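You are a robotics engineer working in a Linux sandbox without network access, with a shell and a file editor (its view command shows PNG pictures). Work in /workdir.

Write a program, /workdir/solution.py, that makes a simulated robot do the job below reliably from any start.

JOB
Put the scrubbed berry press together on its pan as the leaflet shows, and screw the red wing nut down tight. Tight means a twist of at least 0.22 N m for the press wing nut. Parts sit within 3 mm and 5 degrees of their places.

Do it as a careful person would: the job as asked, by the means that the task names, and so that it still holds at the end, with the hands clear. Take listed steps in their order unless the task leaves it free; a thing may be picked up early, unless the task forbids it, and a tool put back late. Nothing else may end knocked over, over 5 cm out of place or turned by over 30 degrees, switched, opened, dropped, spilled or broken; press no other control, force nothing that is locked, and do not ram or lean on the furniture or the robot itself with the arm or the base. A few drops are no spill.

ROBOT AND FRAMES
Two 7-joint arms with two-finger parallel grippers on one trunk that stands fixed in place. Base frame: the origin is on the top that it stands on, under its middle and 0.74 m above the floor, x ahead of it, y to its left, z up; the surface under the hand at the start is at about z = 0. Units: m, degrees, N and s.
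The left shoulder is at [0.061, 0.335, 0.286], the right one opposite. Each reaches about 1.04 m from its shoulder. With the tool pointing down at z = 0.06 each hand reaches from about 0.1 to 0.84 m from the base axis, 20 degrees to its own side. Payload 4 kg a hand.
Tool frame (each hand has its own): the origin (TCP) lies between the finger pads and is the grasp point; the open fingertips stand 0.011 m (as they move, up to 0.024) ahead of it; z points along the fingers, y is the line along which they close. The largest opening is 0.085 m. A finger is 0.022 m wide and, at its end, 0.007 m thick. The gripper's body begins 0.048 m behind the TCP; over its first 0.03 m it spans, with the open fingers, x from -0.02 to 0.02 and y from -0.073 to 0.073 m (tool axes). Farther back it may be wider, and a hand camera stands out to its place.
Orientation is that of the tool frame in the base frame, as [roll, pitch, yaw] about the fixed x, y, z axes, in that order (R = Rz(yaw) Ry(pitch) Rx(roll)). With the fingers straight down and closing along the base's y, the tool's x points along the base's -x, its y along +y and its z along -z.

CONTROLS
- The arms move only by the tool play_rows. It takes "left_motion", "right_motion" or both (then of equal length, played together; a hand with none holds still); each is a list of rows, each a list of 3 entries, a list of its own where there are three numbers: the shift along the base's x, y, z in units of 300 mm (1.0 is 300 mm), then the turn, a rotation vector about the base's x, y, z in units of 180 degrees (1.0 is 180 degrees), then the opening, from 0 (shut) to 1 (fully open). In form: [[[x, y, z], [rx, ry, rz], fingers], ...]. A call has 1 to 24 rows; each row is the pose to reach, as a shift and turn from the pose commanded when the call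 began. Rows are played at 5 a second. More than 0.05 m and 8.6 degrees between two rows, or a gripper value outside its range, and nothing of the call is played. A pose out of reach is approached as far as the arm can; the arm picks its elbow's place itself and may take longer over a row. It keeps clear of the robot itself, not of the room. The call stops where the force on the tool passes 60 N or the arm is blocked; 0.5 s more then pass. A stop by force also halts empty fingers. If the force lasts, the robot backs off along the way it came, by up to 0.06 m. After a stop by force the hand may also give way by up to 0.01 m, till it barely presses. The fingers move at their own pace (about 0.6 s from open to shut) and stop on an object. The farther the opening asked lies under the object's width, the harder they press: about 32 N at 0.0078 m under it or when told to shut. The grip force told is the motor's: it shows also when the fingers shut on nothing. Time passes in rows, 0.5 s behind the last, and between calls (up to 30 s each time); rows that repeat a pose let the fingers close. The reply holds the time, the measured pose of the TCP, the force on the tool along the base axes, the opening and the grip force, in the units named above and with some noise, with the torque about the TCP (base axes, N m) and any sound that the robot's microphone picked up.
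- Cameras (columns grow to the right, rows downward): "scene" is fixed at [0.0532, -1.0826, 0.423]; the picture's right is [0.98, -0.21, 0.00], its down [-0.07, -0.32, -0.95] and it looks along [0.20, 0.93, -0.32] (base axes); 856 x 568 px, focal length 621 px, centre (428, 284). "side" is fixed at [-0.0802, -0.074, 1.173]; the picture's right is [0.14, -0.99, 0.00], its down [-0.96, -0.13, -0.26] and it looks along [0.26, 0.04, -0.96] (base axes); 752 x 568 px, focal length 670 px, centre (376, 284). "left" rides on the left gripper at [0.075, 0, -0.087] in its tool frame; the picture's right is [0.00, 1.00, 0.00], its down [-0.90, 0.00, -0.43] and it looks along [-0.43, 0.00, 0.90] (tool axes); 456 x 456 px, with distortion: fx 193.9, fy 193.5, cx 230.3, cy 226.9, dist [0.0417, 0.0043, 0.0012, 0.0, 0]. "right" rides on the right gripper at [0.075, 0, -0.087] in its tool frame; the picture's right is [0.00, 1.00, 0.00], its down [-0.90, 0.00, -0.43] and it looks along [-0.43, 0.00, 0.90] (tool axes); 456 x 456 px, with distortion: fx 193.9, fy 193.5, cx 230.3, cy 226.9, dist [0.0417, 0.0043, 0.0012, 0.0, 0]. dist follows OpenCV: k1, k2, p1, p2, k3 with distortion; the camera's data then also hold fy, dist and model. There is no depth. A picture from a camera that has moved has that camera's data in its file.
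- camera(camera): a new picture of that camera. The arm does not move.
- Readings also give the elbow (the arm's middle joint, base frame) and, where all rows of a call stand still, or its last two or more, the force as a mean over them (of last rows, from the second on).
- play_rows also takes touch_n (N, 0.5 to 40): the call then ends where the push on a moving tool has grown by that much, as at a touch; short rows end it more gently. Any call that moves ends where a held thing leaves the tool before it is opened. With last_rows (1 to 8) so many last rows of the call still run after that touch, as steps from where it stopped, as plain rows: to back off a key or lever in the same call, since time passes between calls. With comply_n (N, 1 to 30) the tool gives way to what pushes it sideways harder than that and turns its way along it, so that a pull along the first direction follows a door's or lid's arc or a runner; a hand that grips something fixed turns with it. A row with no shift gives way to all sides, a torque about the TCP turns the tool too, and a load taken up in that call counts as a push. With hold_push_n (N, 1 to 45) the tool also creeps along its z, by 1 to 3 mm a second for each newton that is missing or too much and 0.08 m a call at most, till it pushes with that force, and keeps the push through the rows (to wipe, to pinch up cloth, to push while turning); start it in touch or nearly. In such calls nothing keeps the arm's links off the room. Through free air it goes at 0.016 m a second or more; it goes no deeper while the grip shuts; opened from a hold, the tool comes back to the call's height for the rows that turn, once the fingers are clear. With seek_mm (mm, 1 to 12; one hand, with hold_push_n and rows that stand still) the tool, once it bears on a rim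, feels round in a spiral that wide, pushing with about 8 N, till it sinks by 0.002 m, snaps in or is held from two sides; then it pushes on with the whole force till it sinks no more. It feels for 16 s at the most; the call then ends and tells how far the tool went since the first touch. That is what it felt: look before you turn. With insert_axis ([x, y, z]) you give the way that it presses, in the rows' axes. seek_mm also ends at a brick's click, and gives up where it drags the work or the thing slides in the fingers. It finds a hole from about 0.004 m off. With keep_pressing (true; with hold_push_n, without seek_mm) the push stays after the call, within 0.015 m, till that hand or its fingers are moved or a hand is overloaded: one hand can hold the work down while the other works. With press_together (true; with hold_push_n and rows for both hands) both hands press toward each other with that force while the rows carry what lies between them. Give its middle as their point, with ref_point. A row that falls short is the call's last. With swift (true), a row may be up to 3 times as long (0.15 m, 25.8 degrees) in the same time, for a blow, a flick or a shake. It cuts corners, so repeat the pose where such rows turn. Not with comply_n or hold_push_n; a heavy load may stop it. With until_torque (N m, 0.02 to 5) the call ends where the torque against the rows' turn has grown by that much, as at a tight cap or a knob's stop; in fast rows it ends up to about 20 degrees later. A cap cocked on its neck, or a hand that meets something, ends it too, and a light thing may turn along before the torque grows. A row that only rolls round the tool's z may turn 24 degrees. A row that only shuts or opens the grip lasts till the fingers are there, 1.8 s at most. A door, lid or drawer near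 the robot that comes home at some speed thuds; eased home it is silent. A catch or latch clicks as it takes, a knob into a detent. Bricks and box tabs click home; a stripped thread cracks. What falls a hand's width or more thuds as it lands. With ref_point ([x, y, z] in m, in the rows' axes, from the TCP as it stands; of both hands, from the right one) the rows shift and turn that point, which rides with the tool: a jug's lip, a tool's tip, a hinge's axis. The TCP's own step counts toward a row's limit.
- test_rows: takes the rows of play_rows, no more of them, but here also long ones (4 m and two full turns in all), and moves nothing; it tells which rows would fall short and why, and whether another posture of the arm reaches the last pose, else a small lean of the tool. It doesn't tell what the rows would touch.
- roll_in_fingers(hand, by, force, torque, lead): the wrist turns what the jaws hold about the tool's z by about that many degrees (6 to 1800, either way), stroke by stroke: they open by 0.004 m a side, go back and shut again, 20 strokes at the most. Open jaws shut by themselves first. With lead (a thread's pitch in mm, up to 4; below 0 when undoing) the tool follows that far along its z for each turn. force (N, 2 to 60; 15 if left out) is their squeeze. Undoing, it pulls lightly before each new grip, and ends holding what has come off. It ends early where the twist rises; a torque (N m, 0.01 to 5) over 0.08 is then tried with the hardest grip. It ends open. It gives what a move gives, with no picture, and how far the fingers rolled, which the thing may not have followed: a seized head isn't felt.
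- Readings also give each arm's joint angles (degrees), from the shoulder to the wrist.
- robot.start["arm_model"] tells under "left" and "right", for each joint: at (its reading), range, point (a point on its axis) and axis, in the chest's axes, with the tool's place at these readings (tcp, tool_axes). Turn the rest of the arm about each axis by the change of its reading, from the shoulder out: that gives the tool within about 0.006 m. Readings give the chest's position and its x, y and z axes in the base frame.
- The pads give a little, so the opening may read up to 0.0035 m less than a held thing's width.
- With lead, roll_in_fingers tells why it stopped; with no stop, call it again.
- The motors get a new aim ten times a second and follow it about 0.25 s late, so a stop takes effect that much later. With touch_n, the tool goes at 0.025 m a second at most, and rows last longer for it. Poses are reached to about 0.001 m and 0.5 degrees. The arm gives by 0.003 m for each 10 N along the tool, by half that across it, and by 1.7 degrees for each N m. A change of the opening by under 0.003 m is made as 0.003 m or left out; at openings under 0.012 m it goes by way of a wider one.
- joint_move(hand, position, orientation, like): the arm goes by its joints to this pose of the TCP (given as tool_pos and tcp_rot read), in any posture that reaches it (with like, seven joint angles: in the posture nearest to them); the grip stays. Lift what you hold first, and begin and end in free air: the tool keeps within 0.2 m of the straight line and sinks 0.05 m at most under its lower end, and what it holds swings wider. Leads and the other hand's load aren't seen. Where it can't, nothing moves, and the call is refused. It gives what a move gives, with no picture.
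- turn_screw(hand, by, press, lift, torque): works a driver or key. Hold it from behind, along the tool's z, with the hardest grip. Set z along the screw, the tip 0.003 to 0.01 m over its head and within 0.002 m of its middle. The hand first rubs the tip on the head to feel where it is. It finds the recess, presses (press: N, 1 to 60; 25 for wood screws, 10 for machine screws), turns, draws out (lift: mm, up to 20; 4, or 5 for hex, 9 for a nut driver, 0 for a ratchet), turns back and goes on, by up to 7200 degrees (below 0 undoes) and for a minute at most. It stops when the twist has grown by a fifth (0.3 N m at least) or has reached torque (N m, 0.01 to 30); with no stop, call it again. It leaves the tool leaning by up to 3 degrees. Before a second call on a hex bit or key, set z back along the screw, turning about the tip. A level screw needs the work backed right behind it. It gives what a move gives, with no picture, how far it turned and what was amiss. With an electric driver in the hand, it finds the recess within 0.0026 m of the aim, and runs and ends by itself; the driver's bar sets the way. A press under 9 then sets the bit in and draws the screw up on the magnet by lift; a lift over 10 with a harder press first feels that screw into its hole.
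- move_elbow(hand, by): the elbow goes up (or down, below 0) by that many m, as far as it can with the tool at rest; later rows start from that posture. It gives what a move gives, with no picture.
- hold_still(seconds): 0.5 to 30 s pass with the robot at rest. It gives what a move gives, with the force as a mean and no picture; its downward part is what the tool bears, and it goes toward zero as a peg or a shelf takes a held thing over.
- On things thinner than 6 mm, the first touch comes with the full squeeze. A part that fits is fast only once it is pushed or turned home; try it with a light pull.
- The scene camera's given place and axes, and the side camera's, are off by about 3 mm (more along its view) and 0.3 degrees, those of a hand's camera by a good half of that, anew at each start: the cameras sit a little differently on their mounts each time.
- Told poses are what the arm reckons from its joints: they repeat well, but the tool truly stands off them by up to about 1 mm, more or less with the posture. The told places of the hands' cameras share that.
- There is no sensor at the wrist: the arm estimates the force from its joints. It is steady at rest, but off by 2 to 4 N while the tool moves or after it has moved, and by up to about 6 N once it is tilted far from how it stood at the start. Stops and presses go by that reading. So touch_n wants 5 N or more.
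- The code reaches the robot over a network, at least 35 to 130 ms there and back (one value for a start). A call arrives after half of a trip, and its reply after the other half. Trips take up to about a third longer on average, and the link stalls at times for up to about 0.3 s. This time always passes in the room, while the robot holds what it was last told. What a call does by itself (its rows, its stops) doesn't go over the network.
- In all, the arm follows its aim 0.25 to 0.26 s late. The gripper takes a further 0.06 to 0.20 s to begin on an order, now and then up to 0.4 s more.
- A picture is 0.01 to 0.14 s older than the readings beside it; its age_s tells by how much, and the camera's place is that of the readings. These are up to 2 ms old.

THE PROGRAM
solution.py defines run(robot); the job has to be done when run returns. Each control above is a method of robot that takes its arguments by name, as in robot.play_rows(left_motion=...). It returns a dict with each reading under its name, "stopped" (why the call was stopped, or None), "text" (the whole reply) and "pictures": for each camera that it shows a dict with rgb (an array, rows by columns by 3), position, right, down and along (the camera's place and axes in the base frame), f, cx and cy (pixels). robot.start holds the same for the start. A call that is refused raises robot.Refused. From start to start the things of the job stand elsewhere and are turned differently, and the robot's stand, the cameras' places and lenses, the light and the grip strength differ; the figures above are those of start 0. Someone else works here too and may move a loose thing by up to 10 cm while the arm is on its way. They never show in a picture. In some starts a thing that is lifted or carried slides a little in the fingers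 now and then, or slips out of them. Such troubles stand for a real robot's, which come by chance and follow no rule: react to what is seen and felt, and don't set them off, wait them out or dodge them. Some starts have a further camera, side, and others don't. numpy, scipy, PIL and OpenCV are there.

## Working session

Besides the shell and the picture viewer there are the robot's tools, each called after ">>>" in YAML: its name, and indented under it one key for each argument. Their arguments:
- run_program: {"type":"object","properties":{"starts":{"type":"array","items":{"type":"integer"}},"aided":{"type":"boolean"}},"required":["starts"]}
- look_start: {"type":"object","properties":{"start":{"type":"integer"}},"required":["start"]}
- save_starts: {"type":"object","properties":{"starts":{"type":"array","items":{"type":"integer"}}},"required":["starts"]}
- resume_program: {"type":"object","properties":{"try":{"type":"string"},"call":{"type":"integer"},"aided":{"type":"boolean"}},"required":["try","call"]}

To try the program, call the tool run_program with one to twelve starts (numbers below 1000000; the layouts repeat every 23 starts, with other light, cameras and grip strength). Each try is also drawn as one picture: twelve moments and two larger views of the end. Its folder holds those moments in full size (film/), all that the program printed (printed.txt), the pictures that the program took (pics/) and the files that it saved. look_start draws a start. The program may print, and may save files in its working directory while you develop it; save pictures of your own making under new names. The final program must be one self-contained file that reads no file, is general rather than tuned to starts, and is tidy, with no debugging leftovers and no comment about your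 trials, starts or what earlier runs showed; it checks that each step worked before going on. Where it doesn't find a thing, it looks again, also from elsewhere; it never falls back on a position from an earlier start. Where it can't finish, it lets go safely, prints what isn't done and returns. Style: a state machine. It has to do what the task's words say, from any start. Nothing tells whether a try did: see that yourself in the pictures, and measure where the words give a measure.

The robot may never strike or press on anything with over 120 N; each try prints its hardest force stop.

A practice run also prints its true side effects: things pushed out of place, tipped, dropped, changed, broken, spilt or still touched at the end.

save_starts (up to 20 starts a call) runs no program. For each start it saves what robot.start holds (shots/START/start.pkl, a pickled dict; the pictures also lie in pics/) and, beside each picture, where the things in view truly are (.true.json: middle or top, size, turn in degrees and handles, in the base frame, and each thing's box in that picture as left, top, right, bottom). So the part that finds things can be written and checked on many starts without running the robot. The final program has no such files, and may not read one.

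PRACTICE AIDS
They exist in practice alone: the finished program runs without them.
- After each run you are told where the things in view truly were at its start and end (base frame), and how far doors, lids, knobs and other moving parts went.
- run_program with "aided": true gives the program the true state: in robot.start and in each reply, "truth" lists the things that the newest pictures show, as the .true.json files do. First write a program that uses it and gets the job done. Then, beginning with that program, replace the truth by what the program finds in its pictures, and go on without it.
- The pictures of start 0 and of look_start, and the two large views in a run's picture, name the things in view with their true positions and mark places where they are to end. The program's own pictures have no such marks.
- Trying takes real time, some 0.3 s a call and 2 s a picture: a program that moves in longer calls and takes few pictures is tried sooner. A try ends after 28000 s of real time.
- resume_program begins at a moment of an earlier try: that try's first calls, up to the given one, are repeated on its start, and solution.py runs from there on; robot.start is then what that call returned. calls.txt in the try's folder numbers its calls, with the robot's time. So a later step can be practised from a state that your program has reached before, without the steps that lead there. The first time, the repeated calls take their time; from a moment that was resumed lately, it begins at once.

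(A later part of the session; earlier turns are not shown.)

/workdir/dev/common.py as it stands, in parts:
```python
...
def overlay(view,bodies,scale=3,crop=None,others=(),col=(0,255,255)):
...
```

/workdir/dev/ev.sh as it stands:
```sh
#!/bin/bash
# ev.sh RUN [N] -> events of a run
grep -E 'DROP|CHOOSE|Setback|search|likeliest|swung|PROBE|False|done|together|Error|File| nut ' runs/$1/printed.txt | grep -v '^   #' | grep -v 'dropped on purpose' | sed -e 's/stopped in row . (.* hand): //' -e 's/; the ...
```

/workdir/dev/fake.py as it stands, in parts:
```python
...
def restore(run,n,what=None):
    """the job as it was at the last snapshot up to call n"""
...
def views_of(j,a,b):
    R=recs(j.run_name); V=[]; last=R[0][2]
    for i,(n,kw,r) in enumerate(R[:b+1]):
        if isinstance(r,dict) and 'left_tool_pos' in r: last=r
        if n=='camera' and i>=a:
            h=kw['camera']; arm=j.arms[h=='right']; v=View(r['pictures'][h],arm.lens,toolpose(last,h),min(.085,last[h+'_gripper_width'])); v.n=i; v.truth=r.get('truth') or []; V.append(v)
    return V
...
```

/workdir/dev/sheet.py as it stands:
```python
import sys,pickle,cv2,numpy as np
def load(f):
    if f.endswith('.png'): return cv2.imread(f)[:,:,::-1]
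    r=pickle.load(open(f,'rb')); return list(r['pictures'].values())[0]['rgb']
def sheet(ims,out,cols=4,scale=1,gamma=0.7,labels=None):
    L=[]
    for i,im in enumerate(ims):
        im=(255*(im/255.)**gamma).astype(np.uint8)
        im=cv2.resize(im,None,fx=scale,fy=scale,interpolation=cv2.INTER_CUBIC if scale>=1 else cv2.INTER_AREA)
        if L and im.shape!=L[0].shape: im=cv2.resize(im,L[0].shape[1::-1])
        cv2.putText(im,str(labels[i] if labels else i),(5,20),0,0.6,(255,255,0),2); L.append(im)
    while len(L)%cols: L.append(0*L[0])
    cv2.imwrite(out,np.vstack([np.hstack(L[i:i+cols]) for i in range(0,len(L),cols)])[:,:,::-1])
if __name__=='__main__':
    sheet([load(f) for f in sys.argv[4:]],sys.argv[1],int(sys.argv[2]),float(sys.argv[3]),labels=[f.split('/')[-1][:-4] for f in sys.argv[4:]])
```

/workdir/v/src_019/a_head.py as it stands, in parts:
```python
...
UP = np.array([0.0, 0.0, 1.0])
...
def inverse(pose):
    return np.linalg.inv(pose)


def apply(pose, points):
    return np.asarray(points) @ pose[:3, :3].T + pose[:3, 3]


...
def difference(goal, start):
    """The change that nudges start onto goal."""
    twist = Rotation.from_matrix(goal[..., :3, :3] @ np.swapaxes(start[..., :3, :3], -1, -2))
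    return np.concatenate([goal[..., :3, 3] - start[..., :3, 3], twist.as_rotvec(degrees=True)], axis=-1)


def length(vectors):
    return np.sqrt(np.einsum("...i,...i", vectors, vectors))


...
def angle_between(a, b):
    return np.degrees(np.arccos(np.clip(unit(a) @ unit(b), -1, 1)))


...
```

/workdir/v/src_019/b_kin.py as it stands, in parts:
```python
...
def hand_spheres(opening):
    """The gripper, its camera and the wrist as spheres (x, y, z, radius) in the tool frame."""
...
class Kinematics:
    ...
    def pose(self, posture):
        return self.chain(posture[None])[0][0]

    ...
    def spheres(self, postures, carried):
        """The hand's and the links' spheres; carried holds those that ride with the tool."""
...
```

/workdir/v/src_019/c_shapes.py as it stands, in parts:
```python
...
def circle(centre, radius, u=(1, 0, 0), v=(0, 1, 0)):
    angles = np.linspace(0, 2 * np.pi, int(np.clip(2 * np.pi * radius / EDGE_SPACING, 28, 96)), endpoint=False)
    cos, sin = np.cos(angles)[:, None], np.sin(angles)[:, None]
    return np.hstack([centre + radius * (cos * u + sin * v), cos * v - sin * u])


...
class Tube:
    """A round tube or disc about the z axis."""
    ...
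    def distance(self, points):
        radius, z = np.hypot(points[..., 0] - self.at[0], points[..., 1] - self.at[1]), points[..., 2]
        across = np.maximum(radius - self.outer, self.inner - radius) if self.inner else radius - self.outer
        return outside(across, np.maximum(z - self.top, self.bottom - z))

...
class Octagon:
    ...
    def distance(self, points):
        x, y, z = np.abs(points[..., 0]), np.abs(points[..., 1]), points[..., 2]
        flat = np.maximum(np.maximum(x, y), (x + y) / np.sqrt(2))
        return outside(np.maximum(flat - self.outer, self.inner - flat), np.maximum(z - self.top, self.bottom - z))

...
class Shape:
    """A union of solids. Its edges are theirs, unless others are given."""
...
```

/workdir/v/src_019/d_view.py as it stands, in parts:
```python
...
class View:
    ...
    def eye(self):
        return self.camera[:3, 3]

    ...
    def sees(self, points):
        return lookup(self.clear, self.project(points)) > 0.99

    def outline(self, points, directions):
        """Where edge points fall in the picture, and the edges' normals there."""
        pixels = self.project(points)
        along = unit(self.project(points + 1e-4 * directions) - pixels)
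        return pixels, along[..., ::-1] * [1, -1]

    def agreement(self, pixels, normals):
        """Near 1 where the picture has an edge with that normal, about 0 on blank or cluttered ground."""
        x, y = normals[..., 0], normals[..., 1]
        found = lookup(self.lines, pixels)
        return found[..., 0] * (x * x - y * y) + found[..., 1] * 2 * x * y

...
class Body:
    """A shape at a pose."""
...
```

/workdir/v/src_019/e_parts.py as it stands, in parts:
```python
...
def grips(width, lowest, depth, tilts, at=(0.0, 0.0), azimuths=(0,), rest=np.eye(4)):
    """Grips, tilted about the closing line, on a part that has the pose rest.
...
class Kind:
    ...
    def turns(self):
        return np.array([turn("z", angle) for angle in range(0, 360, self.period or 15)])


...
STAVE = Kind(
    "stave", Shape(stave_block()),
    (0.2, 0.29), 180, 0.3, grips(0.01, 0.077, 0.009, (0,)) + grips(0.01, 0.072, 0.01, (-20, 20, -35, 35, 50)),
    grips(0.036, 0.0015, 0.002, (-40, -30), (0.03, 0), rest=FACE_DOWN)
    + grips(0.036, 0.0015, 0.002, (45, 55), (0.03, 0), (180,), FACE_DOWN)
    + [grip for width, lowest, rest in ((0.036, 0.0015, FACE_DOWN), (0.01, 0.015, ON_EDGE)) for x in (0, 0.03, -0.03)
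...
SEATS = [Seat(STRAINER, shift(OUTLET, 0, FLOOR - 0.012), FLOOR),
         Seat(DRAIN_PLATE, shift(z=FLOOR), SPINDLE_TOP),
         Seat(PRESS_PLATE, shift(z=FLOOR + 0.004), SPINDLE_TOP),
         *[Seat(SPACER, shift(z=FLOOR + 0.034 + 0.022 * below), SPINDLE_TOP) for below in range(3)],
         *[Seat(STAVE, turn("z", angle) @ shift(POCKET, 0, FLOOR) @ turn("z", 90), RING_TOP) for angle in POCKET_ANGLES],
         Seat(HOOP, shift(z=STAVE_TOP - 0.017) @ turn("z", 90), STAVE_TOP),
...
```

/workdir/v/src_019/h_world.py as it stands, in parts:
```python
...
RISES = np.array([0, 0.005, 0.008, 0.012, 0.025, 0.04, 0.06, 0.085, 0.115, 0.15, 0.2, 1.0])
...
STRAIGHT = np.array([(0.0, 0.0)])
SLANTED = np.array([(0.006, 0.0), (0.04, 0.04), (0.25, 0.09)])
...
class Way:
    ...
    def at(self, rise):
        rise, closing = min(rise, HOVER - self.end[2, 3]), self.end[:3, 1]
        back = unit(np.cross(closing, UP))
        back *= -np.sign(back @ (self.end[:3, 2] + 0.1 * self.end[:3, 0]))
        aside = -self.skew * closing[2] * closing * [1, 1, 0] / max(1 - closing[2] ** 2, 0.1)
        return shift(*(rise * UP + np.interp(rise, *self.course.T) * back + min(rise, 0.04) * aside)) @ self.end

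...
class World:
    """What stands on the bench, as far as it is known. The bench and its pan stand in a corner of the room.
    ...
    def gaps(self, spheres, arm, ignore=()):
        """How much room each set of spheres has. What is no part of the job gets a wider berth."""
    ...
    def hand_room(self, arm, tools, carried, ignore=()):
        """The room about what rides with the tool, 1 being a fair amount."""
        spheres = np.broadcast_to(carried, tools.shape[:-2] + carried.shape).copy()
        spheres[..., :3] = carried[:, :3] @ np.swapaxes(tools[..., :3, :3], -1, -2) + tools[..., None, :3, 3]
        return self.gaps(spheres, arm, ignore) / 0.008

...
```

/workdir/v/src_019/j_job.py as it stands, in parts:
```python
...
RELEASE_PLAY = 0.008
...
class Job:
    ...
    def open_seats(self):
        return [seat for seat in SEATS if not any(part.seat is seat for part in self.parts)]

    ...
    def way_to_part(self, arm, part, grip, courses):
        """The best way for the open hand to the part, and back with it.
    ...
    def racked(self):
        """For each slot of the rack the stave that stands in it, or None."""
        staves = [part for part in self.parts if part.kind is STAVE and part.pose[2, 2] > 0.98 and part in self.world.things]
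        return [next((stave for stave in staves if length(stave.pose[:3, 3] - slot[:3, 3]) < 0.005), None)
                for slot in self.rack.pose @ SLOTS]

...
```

```bash
cd /workdir; for s in 30 35; do echo == $s; dev/ev.sh 019_start$s 200 | grep -v " nut \|sight wing" | tail -32; done
```

```text
== 30
@38 CHOOSE strainer 0 left grip 0 course 0.0 tilt 0 to tilt 0 cost 0.7 [279.8, -235.8]
@68 CHOOSE drain plate 1 left grip 2 course 0.0 tilt 0 to tilt 0 cost 1.4 [139.0, -194.9]
@97 CHOOSE press plate 2 left grip 0 course 0.006 tilt 0 to tilt 0 cost 1.2 [140.8, -472.6]
Setback in grasp: the held thing left the tool
@123 likeliest [(0.9, 801, 0), (-0.01, 895, 0)]
@123 search press plate [196.6, -431.5, 15.0] tilt 0 err [0.6, -0.5, 0.0] tilt 0
@123 CHOOSE press plate 2 right grip 0 course 0.0 tilt 0 to tilt 0 cost 1.0 [196.6, -431.5]
@150 PROBE 0.1031
@157 PROBE 0.1027
@164 PROBE 0.1185
@176 CHOOSE spacer 3 right grip 0 course 0.0 tilt 0 to tilt 0 cost 0.7 [463.9, -361.2]
@203 CHOOSE spacer 4 right grip 0 course 0.0 tilt 0 to tilt 0 cost 0.8 [153.9, 71.6]
@229 CHOOSE spacer 5 right grip 0 course 0.0 tilt 0 to tilt 0 cost 0.6 [443.4, -183.7]
@253 CHOOSE stave 6 right grip 0 course 0.0 tilt 0 to tilt 0 cost 0.7 [440.2, 74.2]
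@280 CHOOSE stave 7 right grip 0 course 0.0 tilt 0 to tilt 0 cost 0.6 [341.0, 128.3]
@305 CHOOSE stave 8 right grip 0 course 0.0 tilt 0 to tilt 0 cost 0.6 [295.3, 122.6]
@333 CHOOSE stave 9 right grip 0 course 0.0 tilt 0 to tilt 0 cost 0.6 [394.3, 67.6]
@361 CHOOSE stave 10 right grip 0 course 0.0 tilt 0 to tilt 0 cost 0.7 [348.9, 62.5]
@387 CHOOSE stave 11 right grip 0 course 0.0 tilt 0 to tilt 0 cost 0.6 [386.6, 133.6]
@413 CHOOSE stave 12 right grip 0 course 0.0 tilt 0 to tilt 0 cost 0.7 [432.4, 138.9]
     14 Setback in choose: no grip on the stave
Not done. Not in place: 1 x stave, 1 x hoop, 1 x collar, 1 x wing nut.
== 35
@38 CHOOSE strainer 0 left grip 0 course 0.0 tilt 0 to tilt 0 cost 0.7 [169.9, -156.5]
@70 CHOOSE drain plate 1 left grip 0 course 0.0 tilt 0 to tilt 0 cost 1.1 [341.0, -305.6]
@95 CHOOSE press plate 2 left grip 0 course 0.0 tilt 0 to tilt 0 cost 0.9 [245.1, -465.9]
@125 CHOOSE spacer 3 left grip 0 course 0.0 tilt 0 to tilt 0 cost 0.6 [219.0, -306.9]
@151 CHOOSE spacer 4 right grip 0 course 0.0 tilt 0 to tilt 0 cost 0.8 [441.0, -115.8]
@180 CHOOSE spacer 5 right grip 1 course 0.006 tilt 0 to tilt 0 cost 1.2 [100.2, -42.9]
@206 CHOOSE stave 6 right grip 0 course 0.0 tilt 0 to tilt 0 cost 0.6 [315.4, 120.9]
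@231 CHOOSE stave 7 right grip 0 course 0.0 tilt 0 to tilt 0 cost 0.6 [274.6, 141.8]
@257 CHOOSE stave 8 right grip 0 course 0.0 tilt 0 to tilt 0 cost 0.6 [233.7, 162.3]
@284 CHOOSE stave 9 right grip 0 course 0.0 tilt 0 to tilt 0 cost 0.6 [304.4, 200.4]
@312 CHOOSE stave 10 right grip 0 course 0.0 tilt 0 to tilt 0 cost 0.6 [263.1, 221.0]
@339 CHOOSE stave 11 right grip 0 course 0.0 tilt 0 to tilt 0 cost 0.7 [386.4, 158.8]
@362 CHOOSE stave 12 right grip 0 course 0.0 tilt 0 to tilt 0 cost 0.7 [345.4, 179.6]
     14 Setback in choose: no grip on the stave
Not done. Not in place: 1 x stave, 1 x hoop, 1 x collar, 1 x wing nut.
```

```bash
cd /workdir; for s in 19 20 21 22 23 24 25 28 31 36; do echo == $s; dev/ev.sh 019_start$s 300 | grep -v "CHOOSE.* [0-9]* \(left\|right\)\| nut \|sight wing"; dev/ev.sh 019_start$s 300 | grep " nut [0-9]" | tail -1; done
```

```text
== 19
Setback in grasp: the held thing left the tool
@87 likeliest [(0.81, 541, 0), (0.81, 539, 0)]
@87 search drain plate [90.2, -121.3, 10.0] tilt 0 err [0.2, -0.3, 0.0] tilt 0
Setback in grasp: the held thing left the tool
@192 likeliest [(0.88, 475, 0)]
@192 search spacer [626.9, -143.6, 11.1] tilt 0 err [-0.1, 0.4, 0.1] tilt 0
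@198 sight spacer False [0.01, 104.0] [0.0, 0.0]
Setback in approach: the spacer is not where it was
@208 likeliest [(0.86, 466, 0), (0.02, 472, 0)]
@208 search spacer [568.5, -83.4, 11.0] tilt 0 err [-0.5, -0.4, 0.0] tilt 0
@706 nut 12 torque 0.45 z -2.8 lag 42 [0.67, 140.0] q7 -7
== 20
@691 nut 18 torque 0.45 z 0.2 lag 42 [0.66, 152.0] q7 -25
== 21
@424 sight hoop False [0.04, 395.0] [0.0, 0.0]
Setback in approach: the hoop is not where it was
@434 likeliest [(0.8, 1425, 0), (0.2, 1353, 0)]
@434 search hoop [383.9, 480.0, 22.0] tilt 0 err [-1.1, -0.0, 0.0] tilt 0
@671 nut 15 torque 0.45 z -0.8 lag 42 [0.69, 154.0] q7 -17
== 22
@704 nut 19 torque 0.45 z 1.3 lag 44 [0.58, 151.0] q7 8
== 23
Setback in grasp: the held thing left the tool
@121 likeliest [(0.89, 796, 0)]
@121 search press plate [191.8, -564.1, 14.6] tilt 0 err [-0.2, 0.9, -0.4] tilt 0
Setback in grasp: the held thing left the tool
@174 likeliest [(0.84, 472, 0), (0.39, 473, 0)]
@174 search spacer [415.4, -316.1, 11.0] tilt 0 err [-0.6, -0.1, 0.0] tilt 0
Setback in grasp: the held thing left the tool
@564 likeliest [(0.67, 676, 0)]
@766 nut 15 torque 0.45 z -2.2 lag 43 [0.67, 140.0] q7 -51
== 24
@136 sight spacer False [0.05, 95.0] [0.0, 0.0]
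Setback in approach: the spacer is not where it was
@146 likeliest [(0.84, 461, 0), (0.0, 476, 0)]
@146 search spacer [522.0, -445.1, 11.0] tilt 0 err [-0.0, -0.1, 0.0] tilt 0
@749 nut 18 torque 0.45 z 0.4 lag 44 [0.62, 151.0] q7 -1
== 25
@43 sight strainer False [0.35, 55.0] [0.0, 0.0] err [-0.7, 1.2, -1.5] tilt 0
Setback in approach: the strainer is not where it was
      2 Setback in search: the arm took another posture
@80 likeliest [(0.52, 104, 0)]
@80 search strainer [127.6, 281.7, 16.5] tilt 0 err [-0.4, 0.7, -1.5] tilt 0
@696 nut 16 torque 0.45 z -1.1 lag 44 [0.73, 149.0] q7 52
== 28
Setback in grasp: the held thing left the tool
@499 likeliest [(0.71, 682, 0), (0.71, 680, 0)]
@668 nut 14 torque 0.45 z 0.0 lag 44 [0.69, 149.0] q7 89
== 31
@66 CHOOSE drain plate ASIDE left grip 3 course 0.006 tilt 0 to tilt 0 cost 1.7 [161.6, -48.3]
@208 sight spacer False [0.02, 105.0] [0.0, 0.0]
Setback in approach: the spacer is not where it was
@218 likeliest [(0.82, 468, 0), (0.05, 472, 0)]
@218 search spacer [429.0, -187.1, 11.0] tilt 0 err [-0.0, -0.1, 0.0] tilt 0
Setback in check: the hoop is not seen in its place
@506 likeliest [(0.8, 1358, 0)]
@506 search hoop [317.1, -27.0, 155.2] tilt 0 err [0.1, 0.0, 0.2] tilt 0
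@757 nut 14 torque 0.45 z -1.1 lag 42 [0.69, 152.0] q7 56
== 36
Setback in check: the stave is not seen in its place
@429 likeliest [(0.83, 352, 0), (0.57, 45, 88), (0.37, 86, 103), (0.33, 212, 40), (0.27, 339, 8)]
@429 search stave [275.7, 114.3, 102.7] tilt 0 err [-0.3, -0.7, -0.3] tilt 0
@673 nut 18 torque 0.45 z 0.2 lag 45 [0.65, 150.0] q7 4
```

```bash
cd /workdir; cat dev/fake.py dev/common.py; cat dev/plan_all.py | head -60
```

```text
"""A kinematic stand-in for dry runs of the planning code."""
from common import *
class Fake:
    class Refused(Exception): pass
    def __init__(s,start):
        s.start=start; s.v=dict(start); s.k={h:Kinematics(start,h) for h in('left','right')}; s.n=0
    def setq(s,h,q):
        T=s.k[h].pose(q); s.v[h+'_joint angles']=np.degrees(q).tolist(); s.v[h+'_tool_pos']=T[:3,3].tolist(); s.v[h+'_tcp_rot']=Rotation.from_matrix(T[:3,:3]).as_euler('xyz',degrees=True).tolist()
    def joint_move(s,hand,position,orientation,like):
        s.n+=1; s.setq(hand,np.radians(like)); print('  jm',hand,np.round(like),np.round(position,3)); return dict(s.v)
    def camera(s,camera): return {'pictures':{camera:s.start['pictures'][camera]}}
def snaps(run):
    out=[]
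    with open(f'/workdir/runs/{run}/snap.pkl','rb') as f:
        while True:
            try: s=pickle.load(f)
            except (EOFError,pickle.UnpicklingError): return out
            if s: out.append(s)
_R={}
def recs(run):
    if run not in _R: _R.clear(); _R[run]=records('/workdir/runs/'+run)
    return _R[run]
def restore(run,n,what=None):
    """the job as it was at the last snapshot up to call n"""
    s=[s for s in snaps(run) if s['n']<=n and what in(None,s['what'])][-1]; f=Fake(recs(run)[0][2]); j=Job(f)
    for a,q,(m,c),o in zip(j.arms,s['q'],s['lens'],s['opening']): f.setq(a.hand,q); a.lens.mount,a.lens.cast=m,c; f.v[a.hand+'_gripper_width']=o
    j.readings.values.update(f.v)
    j.world=w=World(j.arms,Body(PAN,s['pan'])); j.pans={a:Body(PAN,p) for a,p in zip(j.arms,s['pans'])}
    if s['leaf'] is not None: w.furniture[-1]=Body(LEAFLET,s['leaf'])
    j.rack=Body(RACK,s['rack']); j.parts=[Part(KINDS[k].shape,p,KINDS[k],None if i is None else SEATS[i]) for k,p,i,_ in s['parts']]
    w.things=[j.rack]+[p for p,x in zip(j.parts,s['parts']) if x[3]]; j.active=None if s['active'] is None else j.arms[s['active']]; j.setbacks=s['setbacks']; t=s['task']
    if t:
        p=j.parts[t['part']]; seat=next((x for x in SEATS if np.allclose(x.pose,t['seat']) and x.kind is p.kind),None) or Seat(p.kind,t['seat'],0)
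        j.task=Task(p,seat,j.arms[t['arm']],Grip(*t['grip']),Way(t['end'],t['course'],t['hold'] is None,0,t['top']),t['foot'],t['hold'])
    j.snap=s; j.run_name=run
    return j
def views_of(j,a,b):
    R=recs(j.run_name); V=[]; last=R[0][2]
    for i,(n,kw,r) in enumerate(R[:b+1]):
        if isinstance(r,dict) and 'left_tool_pos' in r: last=r
        if n=='camera' and i>=a:
            h=kw['camera']; arm=j.arms[h=='right']; v=View(r['pictures'][h],arm.lens,toolpose(last,h),min(.085,last[h+'_gripper_width'])); v.n=i; v.truth=r.get('truth') or []; V.append(v)
    return V
def staves_only():
    Job.open_seats=property(lambda s:[seat for seat in SEATS[6:14] if not any(p.seat is seat for p in s.parts)])
import sys,pickle,glob,json,time,os
sys.path.insert(0,'/workdir/dev')
exec(''.join(open(f).read() for f in sorted(glob.glob('/workdir/src/*.py'))),globals())
from sheet import sheet
from geo import ld,plane,ortho,onz
np.set_printoptions(precision=4,suppress=True,linewidth=200)
def overlay(view,bodies,scale=3,crop=None,others=(),col=(0,255,255)):
    im=cv2.resize(np.clip(view.image,0,255).astype(np.uint8),None,fx=scale,fy=scale,interpolation=cv2.INTER_CUBIC)
    m=cv2.resize(view.clear,None,fx=scale,fy=scale)<0.5; im[m,2]=np.minimum(255,im[m,2].astype(int)+40)
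    for b in bodies:
        e=b.visible_edges(view,[o for o in others if o is not b])
        for u in view.project(apply(b.pose,e[:,:3])): cv2.circle(im,tuple(((u+.5)*scale-.5).round().astype(int).tolist()),1 if scale>2 else 0,col,-1)
    if crop:
        c=(view.project(bodies[0].middle)*scale).astype(int); h=crop*scale//2
        im=np.pad(im,((2*h,2*h),(2*h,2*h),(0,0))); c=np.clip(c,-h,456*scale+h)+2*h; im=im[c[1]-h:c[1]+h,c[0]-h:c[0]+h]
    return im
def records(run):
    out=[]
    with open(f'{run}/log.pkl','rb') as f:
        while True:
            try: out.append(pickle.load(f))
            except (EOFError,pickle.UnpicklingError): return out
def survey_data(run):
    """calibrated views of a survey run (x2)"""
    R=records(run); st=R[0][2]
    class Rb: start=st
    rd=Readings(Rb); arms={h:Arm(rd,h) for h in('left','right')}
    fv=[a.first_view for a in arms.values()]
    for v in fv: learn_cast(v)
    pan=find_pan(fv); V={h:[] for h in arms}
    last=st
    for n,kw,r in R[1:]:
        if 'left_tool_pos' in r: last=r
        if n=='camera': V[kw['camera']].append(View(r['pictures'][kw['camera']],arms[kw['camera']].lens,toolpose(last,kw['camera']),0.085))
    P=[calibrate(arms[h].lens,pan,V[h][:4]) for h in arms]
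    s=int(run.split('start')[-1])
    tr=json.load(open(f'/workdir/shots/{s%23}/pics/000_left.true.json'))['things']
    return arms,P,V,tr
SURVEYS=sorted(glob.glob('/workdir/runs/009_*')+glob.glob('/workdir/runs/010_*'),key=lambda r:int(r.split('start')[-1]))
KIND={'outlet strainer':STRAINER,'drain plate':DRAIN_PLATE,'wooden press plate':PRESS_PLATE,'spacer block':SPACER,'thrust collar':COLLAR,'oak stave':STAVE,'basket hoop':HOOP} if 'STRAINER' in globals() else {}
def true_body(t):
    return Body(KIND[t['name']].shape,shift(t['centre'][0],t['centre'][1],t['foot_top_z'][0])@turn('z',t['yaw']))
def toolpose(r,h):
    T=shift(*r[h+'_tool_pos']); T[:3,:3]=Rotation.from_euler('xyz',r[h+'_tcp_rot'],degrees=True).as_matrix(); return T
def job_views(run,cal={'left':None,'right':None}):
    """all views of a job run, with calibrated lenses: arms, pans, [(call index, hand, view, last readings)]"""
    R=[r for r in records(run) if r[0]!='note']; st=R[0][2]
    class Rb: start=st
    rd=Readings(Rb); arms={h:Arm(rd,h) for h in('left','right')}
    fv=[a.first_view for a in arms.values()]
    for v in fv: learn_cast(v)
    pan=find_pan(fv); V=[]; last=st
    for i,(n,kw,r) in enumerate(R):
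        if isinstance(r,dict) and 'left_tool_pos' in r: last=r
        if n=='camera':
            h=kw['camera']; V.append((i,h,View(r['pictures'][h],arms[h].lens,toolpose(last,h),min(.085,last[h+'_gripper_width'])),{**last,'truth':r.get('truth')}))
    P={h:calibrate(arms[h].lens,pan,[v for _,g,v,_ in V if g==h][:4]) for h in arms}
    return arms,P,V
KINDS={s.kind.name:s.kind for s in SEATS}
def cases(what,kind=None,runs='*'):
    for f in sorted(glob.glob(f'/workdir/v/cases_{runs}.pkl')):
        for c in pickle.load(open(f,'rb')):
            if c['what']==what and kind in(None,c['kind']):
                p,m,cast,tool,op=c['raw']; c['view']=View(p,Lens(m,cast),tool,op); c['id']=f"{f.split('cases_')[1][:-4].replace('_start','/')}@{c['i']}"
                c['others']=[Body(PAN,c['pan']),Body(RACK,c['rack'])]+[Body(KINDS[k].shape,p) for k,p,_ in c['things']]
                yield c
def err(c,body,within=0.03):
    T=[t for t in c['truth'] or () if KIND[t['name']].name==c['kind']]
    if not T: return None
    t=min(T,key=lambda t:length(np.array(t['centre'])-body.middle)); e=body.middle-t['centre']
    return (e,t['tilt']) if length(e)<within else None
def survey(run):
    D=pickle.load(open(f'/workdir/v/survey_{run}.pkl','rb'))
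    return [View(p,Lens(m,c),t,o) for p,m,c,t,o in D['views']],Body(PAN,D['pan']),D['truth']
def search_cases(pat='*'):
    for f in sorted(glob.glob(f'/workdir/v/search_{pat}.pkl')):
        for c in pickle.load(open(f,'rb')):
            c['truth']=[t for v in c['views'] for t in v[1] or ()]
            c['views']=[View(p,Lens(m,ca),t,o) for (p,m,ca,t,o),_,_ in c['views']]
            c['others']=[Body(PAN,c['pan']),Body(TRUNK,np.eye(4)),Body(RACK,c['rack']),Body(LEAFLET,c['leaf'])]+[Body(KINDS[k].shape,p) for k,p in c['things']]
            c['id']=f"{c['run'].split('/')[-1]}@{c['i']}"; K=KINDS[c['kind']]
            T=[t for t in c['truth'] if t['name'] in KIND and KIND[t['name']] is K and all(length(o.middle-t['centre'])>0.008 for o in c['others'][4:])]
            c['true']=T[-1] if T else None
            yield c
"""dry planning over the layouts"""
from fake import *
import io,contextlib
def setup(s):
    st=pickle.load(open(f'/workdir/shots/{s}/start.pkl','rb')); f=Fake(st)
    j=Job(f); views=[a.first_view for a in j.arms]
    for v in views: learn_cast(v)
    j.world=w=World(j.arms,find_pan(views)); lf=find_leaflet(views,w.pan)
    w.furniture[-1:]=[lf] if lf else []
    tr=json.load(open(f'/workdir/shots/{s}/pics/000_left.true.json'))['things']
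    j.parts=[Part(KIND[t['name']].shape,true_body(t).pose,KIND[t['name']]) for t in tr]
    S=[p for p in j.parts if p.kind is STAVE]; p=S[0].pose.copy(); p[:3,3]=np.mean([b.pose[:3,3] for b in S],0)*[1,1,0]; j.rack=Body(RACK,p)
    w.things+=j.parts+[j.rack]
    with contextlib.redirect_stdout(io.StringIO()): j.park(j.arms[1]); j.park(j.arms[0])
    return j
def step(j):
    w=j.world; seat=j.open_seats[0]; t0=time.time()
    with contextlib.redirect_stdout(io.StringIO()):
        try:
            j.choose(); t=j.task; part,arm=t.part,t.arm; j.travel(arm,t.way.top); hold=inverse(part.pose)@t.way.end
            w.things.remove(part); back=j.way_to_seat(arm,t.seat,t.grip,hold,arm.posture); j.travel(arm,back.top,np.vstack([hand_spheres(t.grip.width),part.spheres(hold)])); w.things.append(part)
            k=part.kind; tilt=round(angle_between(part.pose[:3,2],UP))
            part.pose=back.end@inverse(hold)
            if t.seat is seat: part.seat=seat
            return f'{k.name[:3]}{"/%d"%tilt if tilt else ""}:{t.way.cost:.1f}{arm.hand[0]}{(k.grips+k.spare_grips).index(t.grip)}{"" if not t.way.course.any() else "f" if t.way.course is FLAT else "s"}{"" if t.seat is seat else "[ASIDE]" if part.upright else "[LAY]"}{"(%ds)"%(time.time()-t0) if time.time()-t0>8 else ""} '
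        except Setback as e:
            part=next(p for p in j.parts if p.kind is seat.kind and not p.seat); part.seat=seat; part.pose=w.pan.pose@seat.pose
            return f'[{e}] '
def fill(j,n):
    for seat in SEATS[:n]:
        p=next((p for p in j.parts if p.kind is seat.kind and not p.seat),None) or Part(seat.kind.shape,None,seat.kind)
        if p not in j.parts: j.parts.append(p); j.world.things.append(p)
        p.seat=seat; p.pose=j.world.pan.pose@seat.pose
if __name__=='__main__':
  for s in map(int,sys.argv[1:]):
    j=setup(s); line=f'{s} '; t0=time.time()
    for n in range(24):
        if j.open_seats[0].kind is NUT: break
        line+=step(j)
    print(line,round(time.time()-t0),flush=True)
```

```bash
cd /workdir; cat > dev/t28.py <<'E'
from fake import *
for run in sys.argv[1:]:
    j=restore(run,9999,'choose'); w=j.world
    seat=j.open_seats[0]; part=[p for p in j.parts if p.kind is STAVE and not p.seat][0]
    print(run,SEATS.index(seat),part.pose[:3,3],'tilt',angle_between(part.pose[:3,2],UP), 'racked',[s is not None for s in j.racked()])
    picks=j.picks([part],STAVE.grips,(STRAIGHT,SLANTED)); print('picks',[(round(c,2),a.hand,STAVE.grips.index(g)) for c,p,a,g,wy in picks])
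    for g in STAVE.grips:
        ends=w.pan.pose@seat.pose@STAVE.turns@g.pose
        for e in ends:
            sp=hand_spheres(g.width+RELEASE_PLAY); c=apply(e,sp[:,:3])
            print(' grip',STAVE.grips.index(g),[(getattr(b,'kind',None) and b.kind.name,SEATS.index(b.seat) if getattr(b,'seat',None) else None,round(1e3*float((b.distance(c)-sp[:,3]).min()),1)) for b in w.things if (b.distance(c)-sp[:,3]).min()<0.003])
    for p in j.parts:
        if p.seat and p.kind is STAVE:
            d=difference(p.pose@p.kind.turns,w.pan.pose@p.seat.pose); d=d[length(d[:,3:]).argmin()]; print(SEATS.index(p.seat),(d[:3]@p.pose[:3,:3]*1e3).round(1),d[3:].round(1))
E
cd dev; python3 t28.py 019_start30 019_start35
```

```text
019_start30 13 [0.3034 0.057  0.006 ] tilt 0.0 racked [False, False, False, True, False, False, False, False]
picks []
 grip 0 []
 grip 0 []
 grip 1 []
 grip 1 []
 grip 2 []
 grip 2 []
 grip 3 []
 grip 3 []
 grip 4 []
 grip 4 []
 grip 5 [('stave', 12, -2.2)]
 grip 5 [('stave', 6, -2.1)]
6 [ 0.3 -0.2  0. ] [-0.   0.  -1.2]
9 [-0.3  0.7 -0.1] [-0.   0.  -0.1]
10 [0.7 0.2 0.2] [ 0.  -0.  -0.7]
12 [0.2 0.1 0.1] [0.  0.  0.5]
11 [ 0.5 -0.2  0.1] [-0. -0. -0.]
7 [-0.3 -0.1 -0. ] [ 0.  -0.  -0.5]
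8 [ 0.3  0.  -0.2] [ 0.  -0.   0.1]
019_start35 13 [0.3567 0.1001 0.006 ] tilt 0.0 racked [True, False, False, False, False, False, False, False]
picks []
 grip 0 []
 grip 0 []
 grip 1 []
 grip 1 []
 grip 2 []
 grip 2 []
 grip 3 []
 grip 3 []
 grip 4 []
 grip 4 []
 grip 5 [('stave', 12, -2.4)]
 grip 5 [('stave', 6, -2.4)]
6 [ 0.4 -0.4  0.3] [-0.   0.  -0.3]
7 [-0. -0. -0.] [-0.   0.  -0.1]
8 [-0.1 -0.3  0.1] [ 0.  -0.   0.8]
11 [ 0.8 -0.7  0.2] [-0.  -0.   0.1]
12 [-0.6 -0.8  0.3] [-0.   0.   0.8]
9 [ 0.4 -0.1  0.2] [ 0.   0.  -0.4]
10 [ 0.3 -0.5 -0. ] [ 0.   0.  -0.1]
```

```bash
cd /workdir; cat > dev/t29.py <<'E'
from fake import *
for run in sys.argv[1:]:
    j=restore(run,9999,'choose'); w=j.world
    part=[p for p in j.parts if p.kind is STAVE and not p.seat][0]
    grip=STAVE.grips[0]; arm=j.arms[1]
    old=World.best_way
    def bw(s,arm,ways,loads,start):
        paths=np.array([[way.at(r) for r in RISES] for way in ways])
        for sp,low,ig in loads:
            print(len(sp),round(low,3)); print(np.where(paths[...,2,3]<low,np.inf,s.hand_room(arm,paths,sp,ig)).round(2))
        return old(s,arm,ways,loads,start)
    World.best_way=bw
    print(j.way_to_part(arm,part,grip,(STRAIGHT,)))
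    World.best_way=old
    sp=part.spheres(inverse(part.pose)); g=w.gaps(sp[:,None],arm,[part]); 
    print(np.column_stack([apply(inverse(part.pose),sp[:,:3])*1e3,g*1e3]).round(1)[(g>0.002)&(g<0.006)])
E
cd dev; python3 t29.py 019_start30 019_start35
```

```text
79 0
[[ 1.12  1.12  1.12  1.12  1.68  3.19  5.53  6.21  6.04  6.09  6.2   6.01]
 [ 1.12  1.12  1.12  1.12  1.68  3.19  5.53  6.21  6.17  6.11  6.22  6.12]
 [ 1.12  1.12  1.12  1.12  1.68  3.19  5.53  6.12  6.04  6.09  6.2   6.01]
 [ 1.12  1.12  1.12  1.12  1.68  3.19  5.53  6.12  6.07  6.08 10.4  10.66]]
79 0.167
[[ inf  inf  inf  inf  inf  inf 6.13 6.05 6.12 6.   6.18 6.05]
 [ inf  inf  inf  inf  inf  inf 6.13 6.05 6.02 6.13 6.14 6.01]
 [ inf  inf  inf  inf  inf  inf 6.1  6.05 6.12 6.   6.18 6.05]
 [ inf  inf  inf  inf  inf  inf 6.1  6.05 6.05 6.04 6.04 8.83]]
49 0.115
[[  inf   inf -0.16 -0.22 -0.22 -0.16  2.09  5.21  6.39  6.8   6.14  6.17]
 [  inf   inf -0.16 -0.22 -0.22 -0.16  2.09  5.21  5.73  3.72  7.68  7.76]
 [  inf   inf -0.22 -0.22 -0.22 -0.22  2.09  5.21  6.41  6.85  6.31  6.11]
 [  inf   inf -0.22 -0.22 -0.22 -0.22  2.09  5.21  6.53  7.62  6.41  6.16]]
None
[[-18.   -5.   22.5   5. ]
 [-18.    5.   70.    4.2]
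 [-18.    5.   20.    2.5]
 [ 18.   -5.   22.5   5. ]
 [-18.   -5.   22.5   5. ]
 [-18.    5.   70.    4.2]]
79 0
[[1.12 1.12 1.12 1.12 1.68 3.19 5.53 6.12 6.02 6.18 6.13 6.25]
 [1.12 1.12 1.12 1.12 1.68 3.19 5.53 6.12 6.14 6.2  6.15 6.05]
 [1.12 1.12 1.12 1.12 1.68 3.19 5.53 6.07 6.02 6.18 6.13 6.25]
 [1.12 1.12 1.12 1.12 1.68 3.19 5.53 6.07 6.03 6.06 6.12 6.06]]
79 0.167
[[ inf  inf  inf  inf  inf  inf 6.14 6.08 6.12 6.13 6.08 6.07]
 [ inf  inf  inf  inf  inf  inf 6.14 6.08 6.25 6.18 6.02 6.05]
 [ inf  inf  inf  inf  inf  inf 6.14 6.07 6.12 6.13 6.08 6.07]
 [ inf  inf  inf  inf  inf  inf 6.14 6.07 6.03 6.06 6.   6.01]]
49 0.115
[[  inf   inf -0.25 -0.34 -0.34 -0.34  2.09  5.21  6.18  7.1   7.37  7.17]
 [  inf   inf -0.25 -0.34 -0.34 -0.34  2.09  5.21  5.47  3.56  8.13  8.24]
 [  inf   inf -0.34 -0.34 -0.34 -0.13  2.09  5.21  6.18  7.25  7.25  7.05]
 [  inf   inf -0.34 -0.34 -0.34 -0.13  2.09  5.21  6.88  7.02  6.83  6.63]]
None
[[-18.   -5.   22.5   5. ]
 [-18.    5.   70.    4.2]
 [-18.   -5.   32.5   6. ]
 [-18.    5.   20.    2.5]
 [ 18.   -5.   22.5   5. ]
 [-18.   -5.   22.5   5. ]
 [-18.    5.   70.    4.2]]
```

```bash
cd /workdir/dev; cat > t30.py <<'E'
from fake import *
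run='019_start30'
j=restore(run,9999,'choose'); w=j.world
V=views_of(j,1,460)
out=[]
for v in V:
    if length(v.eye[:2]-np.array([0.305,0.045]))<0.14 and v.eye[2]<0.3 and v.n>250: out.append(v)
print([(v.n,v.eye.round(3).tolist()) for v in out])
ims=[]
for v in out[:40:5][:6]:
    b=Body(Shape(Tube(0.108,0.115,0.046,0.0703)),w.pan.pose)
    ims.append(overlay(v,[b],scale=2)[::1])
from PIL import Image
Image.fromarray(np.vstack([np.hstack(ims[:2]),np.hstack(ims[2:4])])).save('/workdir/v/o.png')
# radial profile
for z in (0.0703,0.046,0.05):
  sc=[]
  for r in np.arange(0.105,0.121,0.001):
    s=[]
    for v in V[:16]:
        e=circle(np.array([0,0,z]),r); P=apply(w.pan.pose,e[:,:3]); D=e[:,3:]@w.pan.pose[:3,:3].T
        k=v.sees(P)
        if z<0.07: k&=((P-w.pan.pose[:3,3])[:,:2]*(v.eye-P)[:,:2]).sum(1)>0.004
        if k.sum()>5: s.append(v.agreement(*v.outline(P[k],D[k])).mean())
    sc.append(round(float(np.mean(s)),2))
  print(z,sc)
E
python3 t30.py
```

```text
[(269, [0.259, -0.0, 0.293]), (271, [0.259, -0.0, 0.272]), (293, [0.221, -0.062, 0.293]), (296, [0.223, -0.06, 0.272]), (336, [0.386, 0.142, 0.251]), (338, [0.385, 0.142, 0.236]), (340, [0.386, 0.142, 0.191]), (364, [0.34, 0.136, 0.251]), (366, [0.34, 0.137, 0.236]), (368, [0.34, 0.137, 0.19]), (374, [0.371, -0.002, 0.293]), (376, [0.372, 0.0, 0.271]), (400, [0.302, 0.017, 0.294]), (402, [0.302, 0.017, 0.273]), (426, [0.24, -0.019, 0.293]), (428, [0.24, -0.019, 0.271])]
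0.0703 [0.74, 0.81, 0.85, 0.86, 0.85, 0.82, 0.8, 0.8, 0.8, 0.78, 0.74, 0.65, 0.51, 0.37, 0.24, 0.16]
0.046 [0.64, 0.63, 0.64, 0.63, 0.6, 0.57, 0.53, 0.48, 0.41, 0.33, 0.23, 0.14, 0.07, 0.04, 0.03, 0.03]
0.05 [0.63, 0.63, 0.63, 0.64, 0.64, 0.63, 0.62, 0.59, 0.54, 0.48, 0.4, 0.3, 0.19, 0.1, 0.05, 0.03]
```

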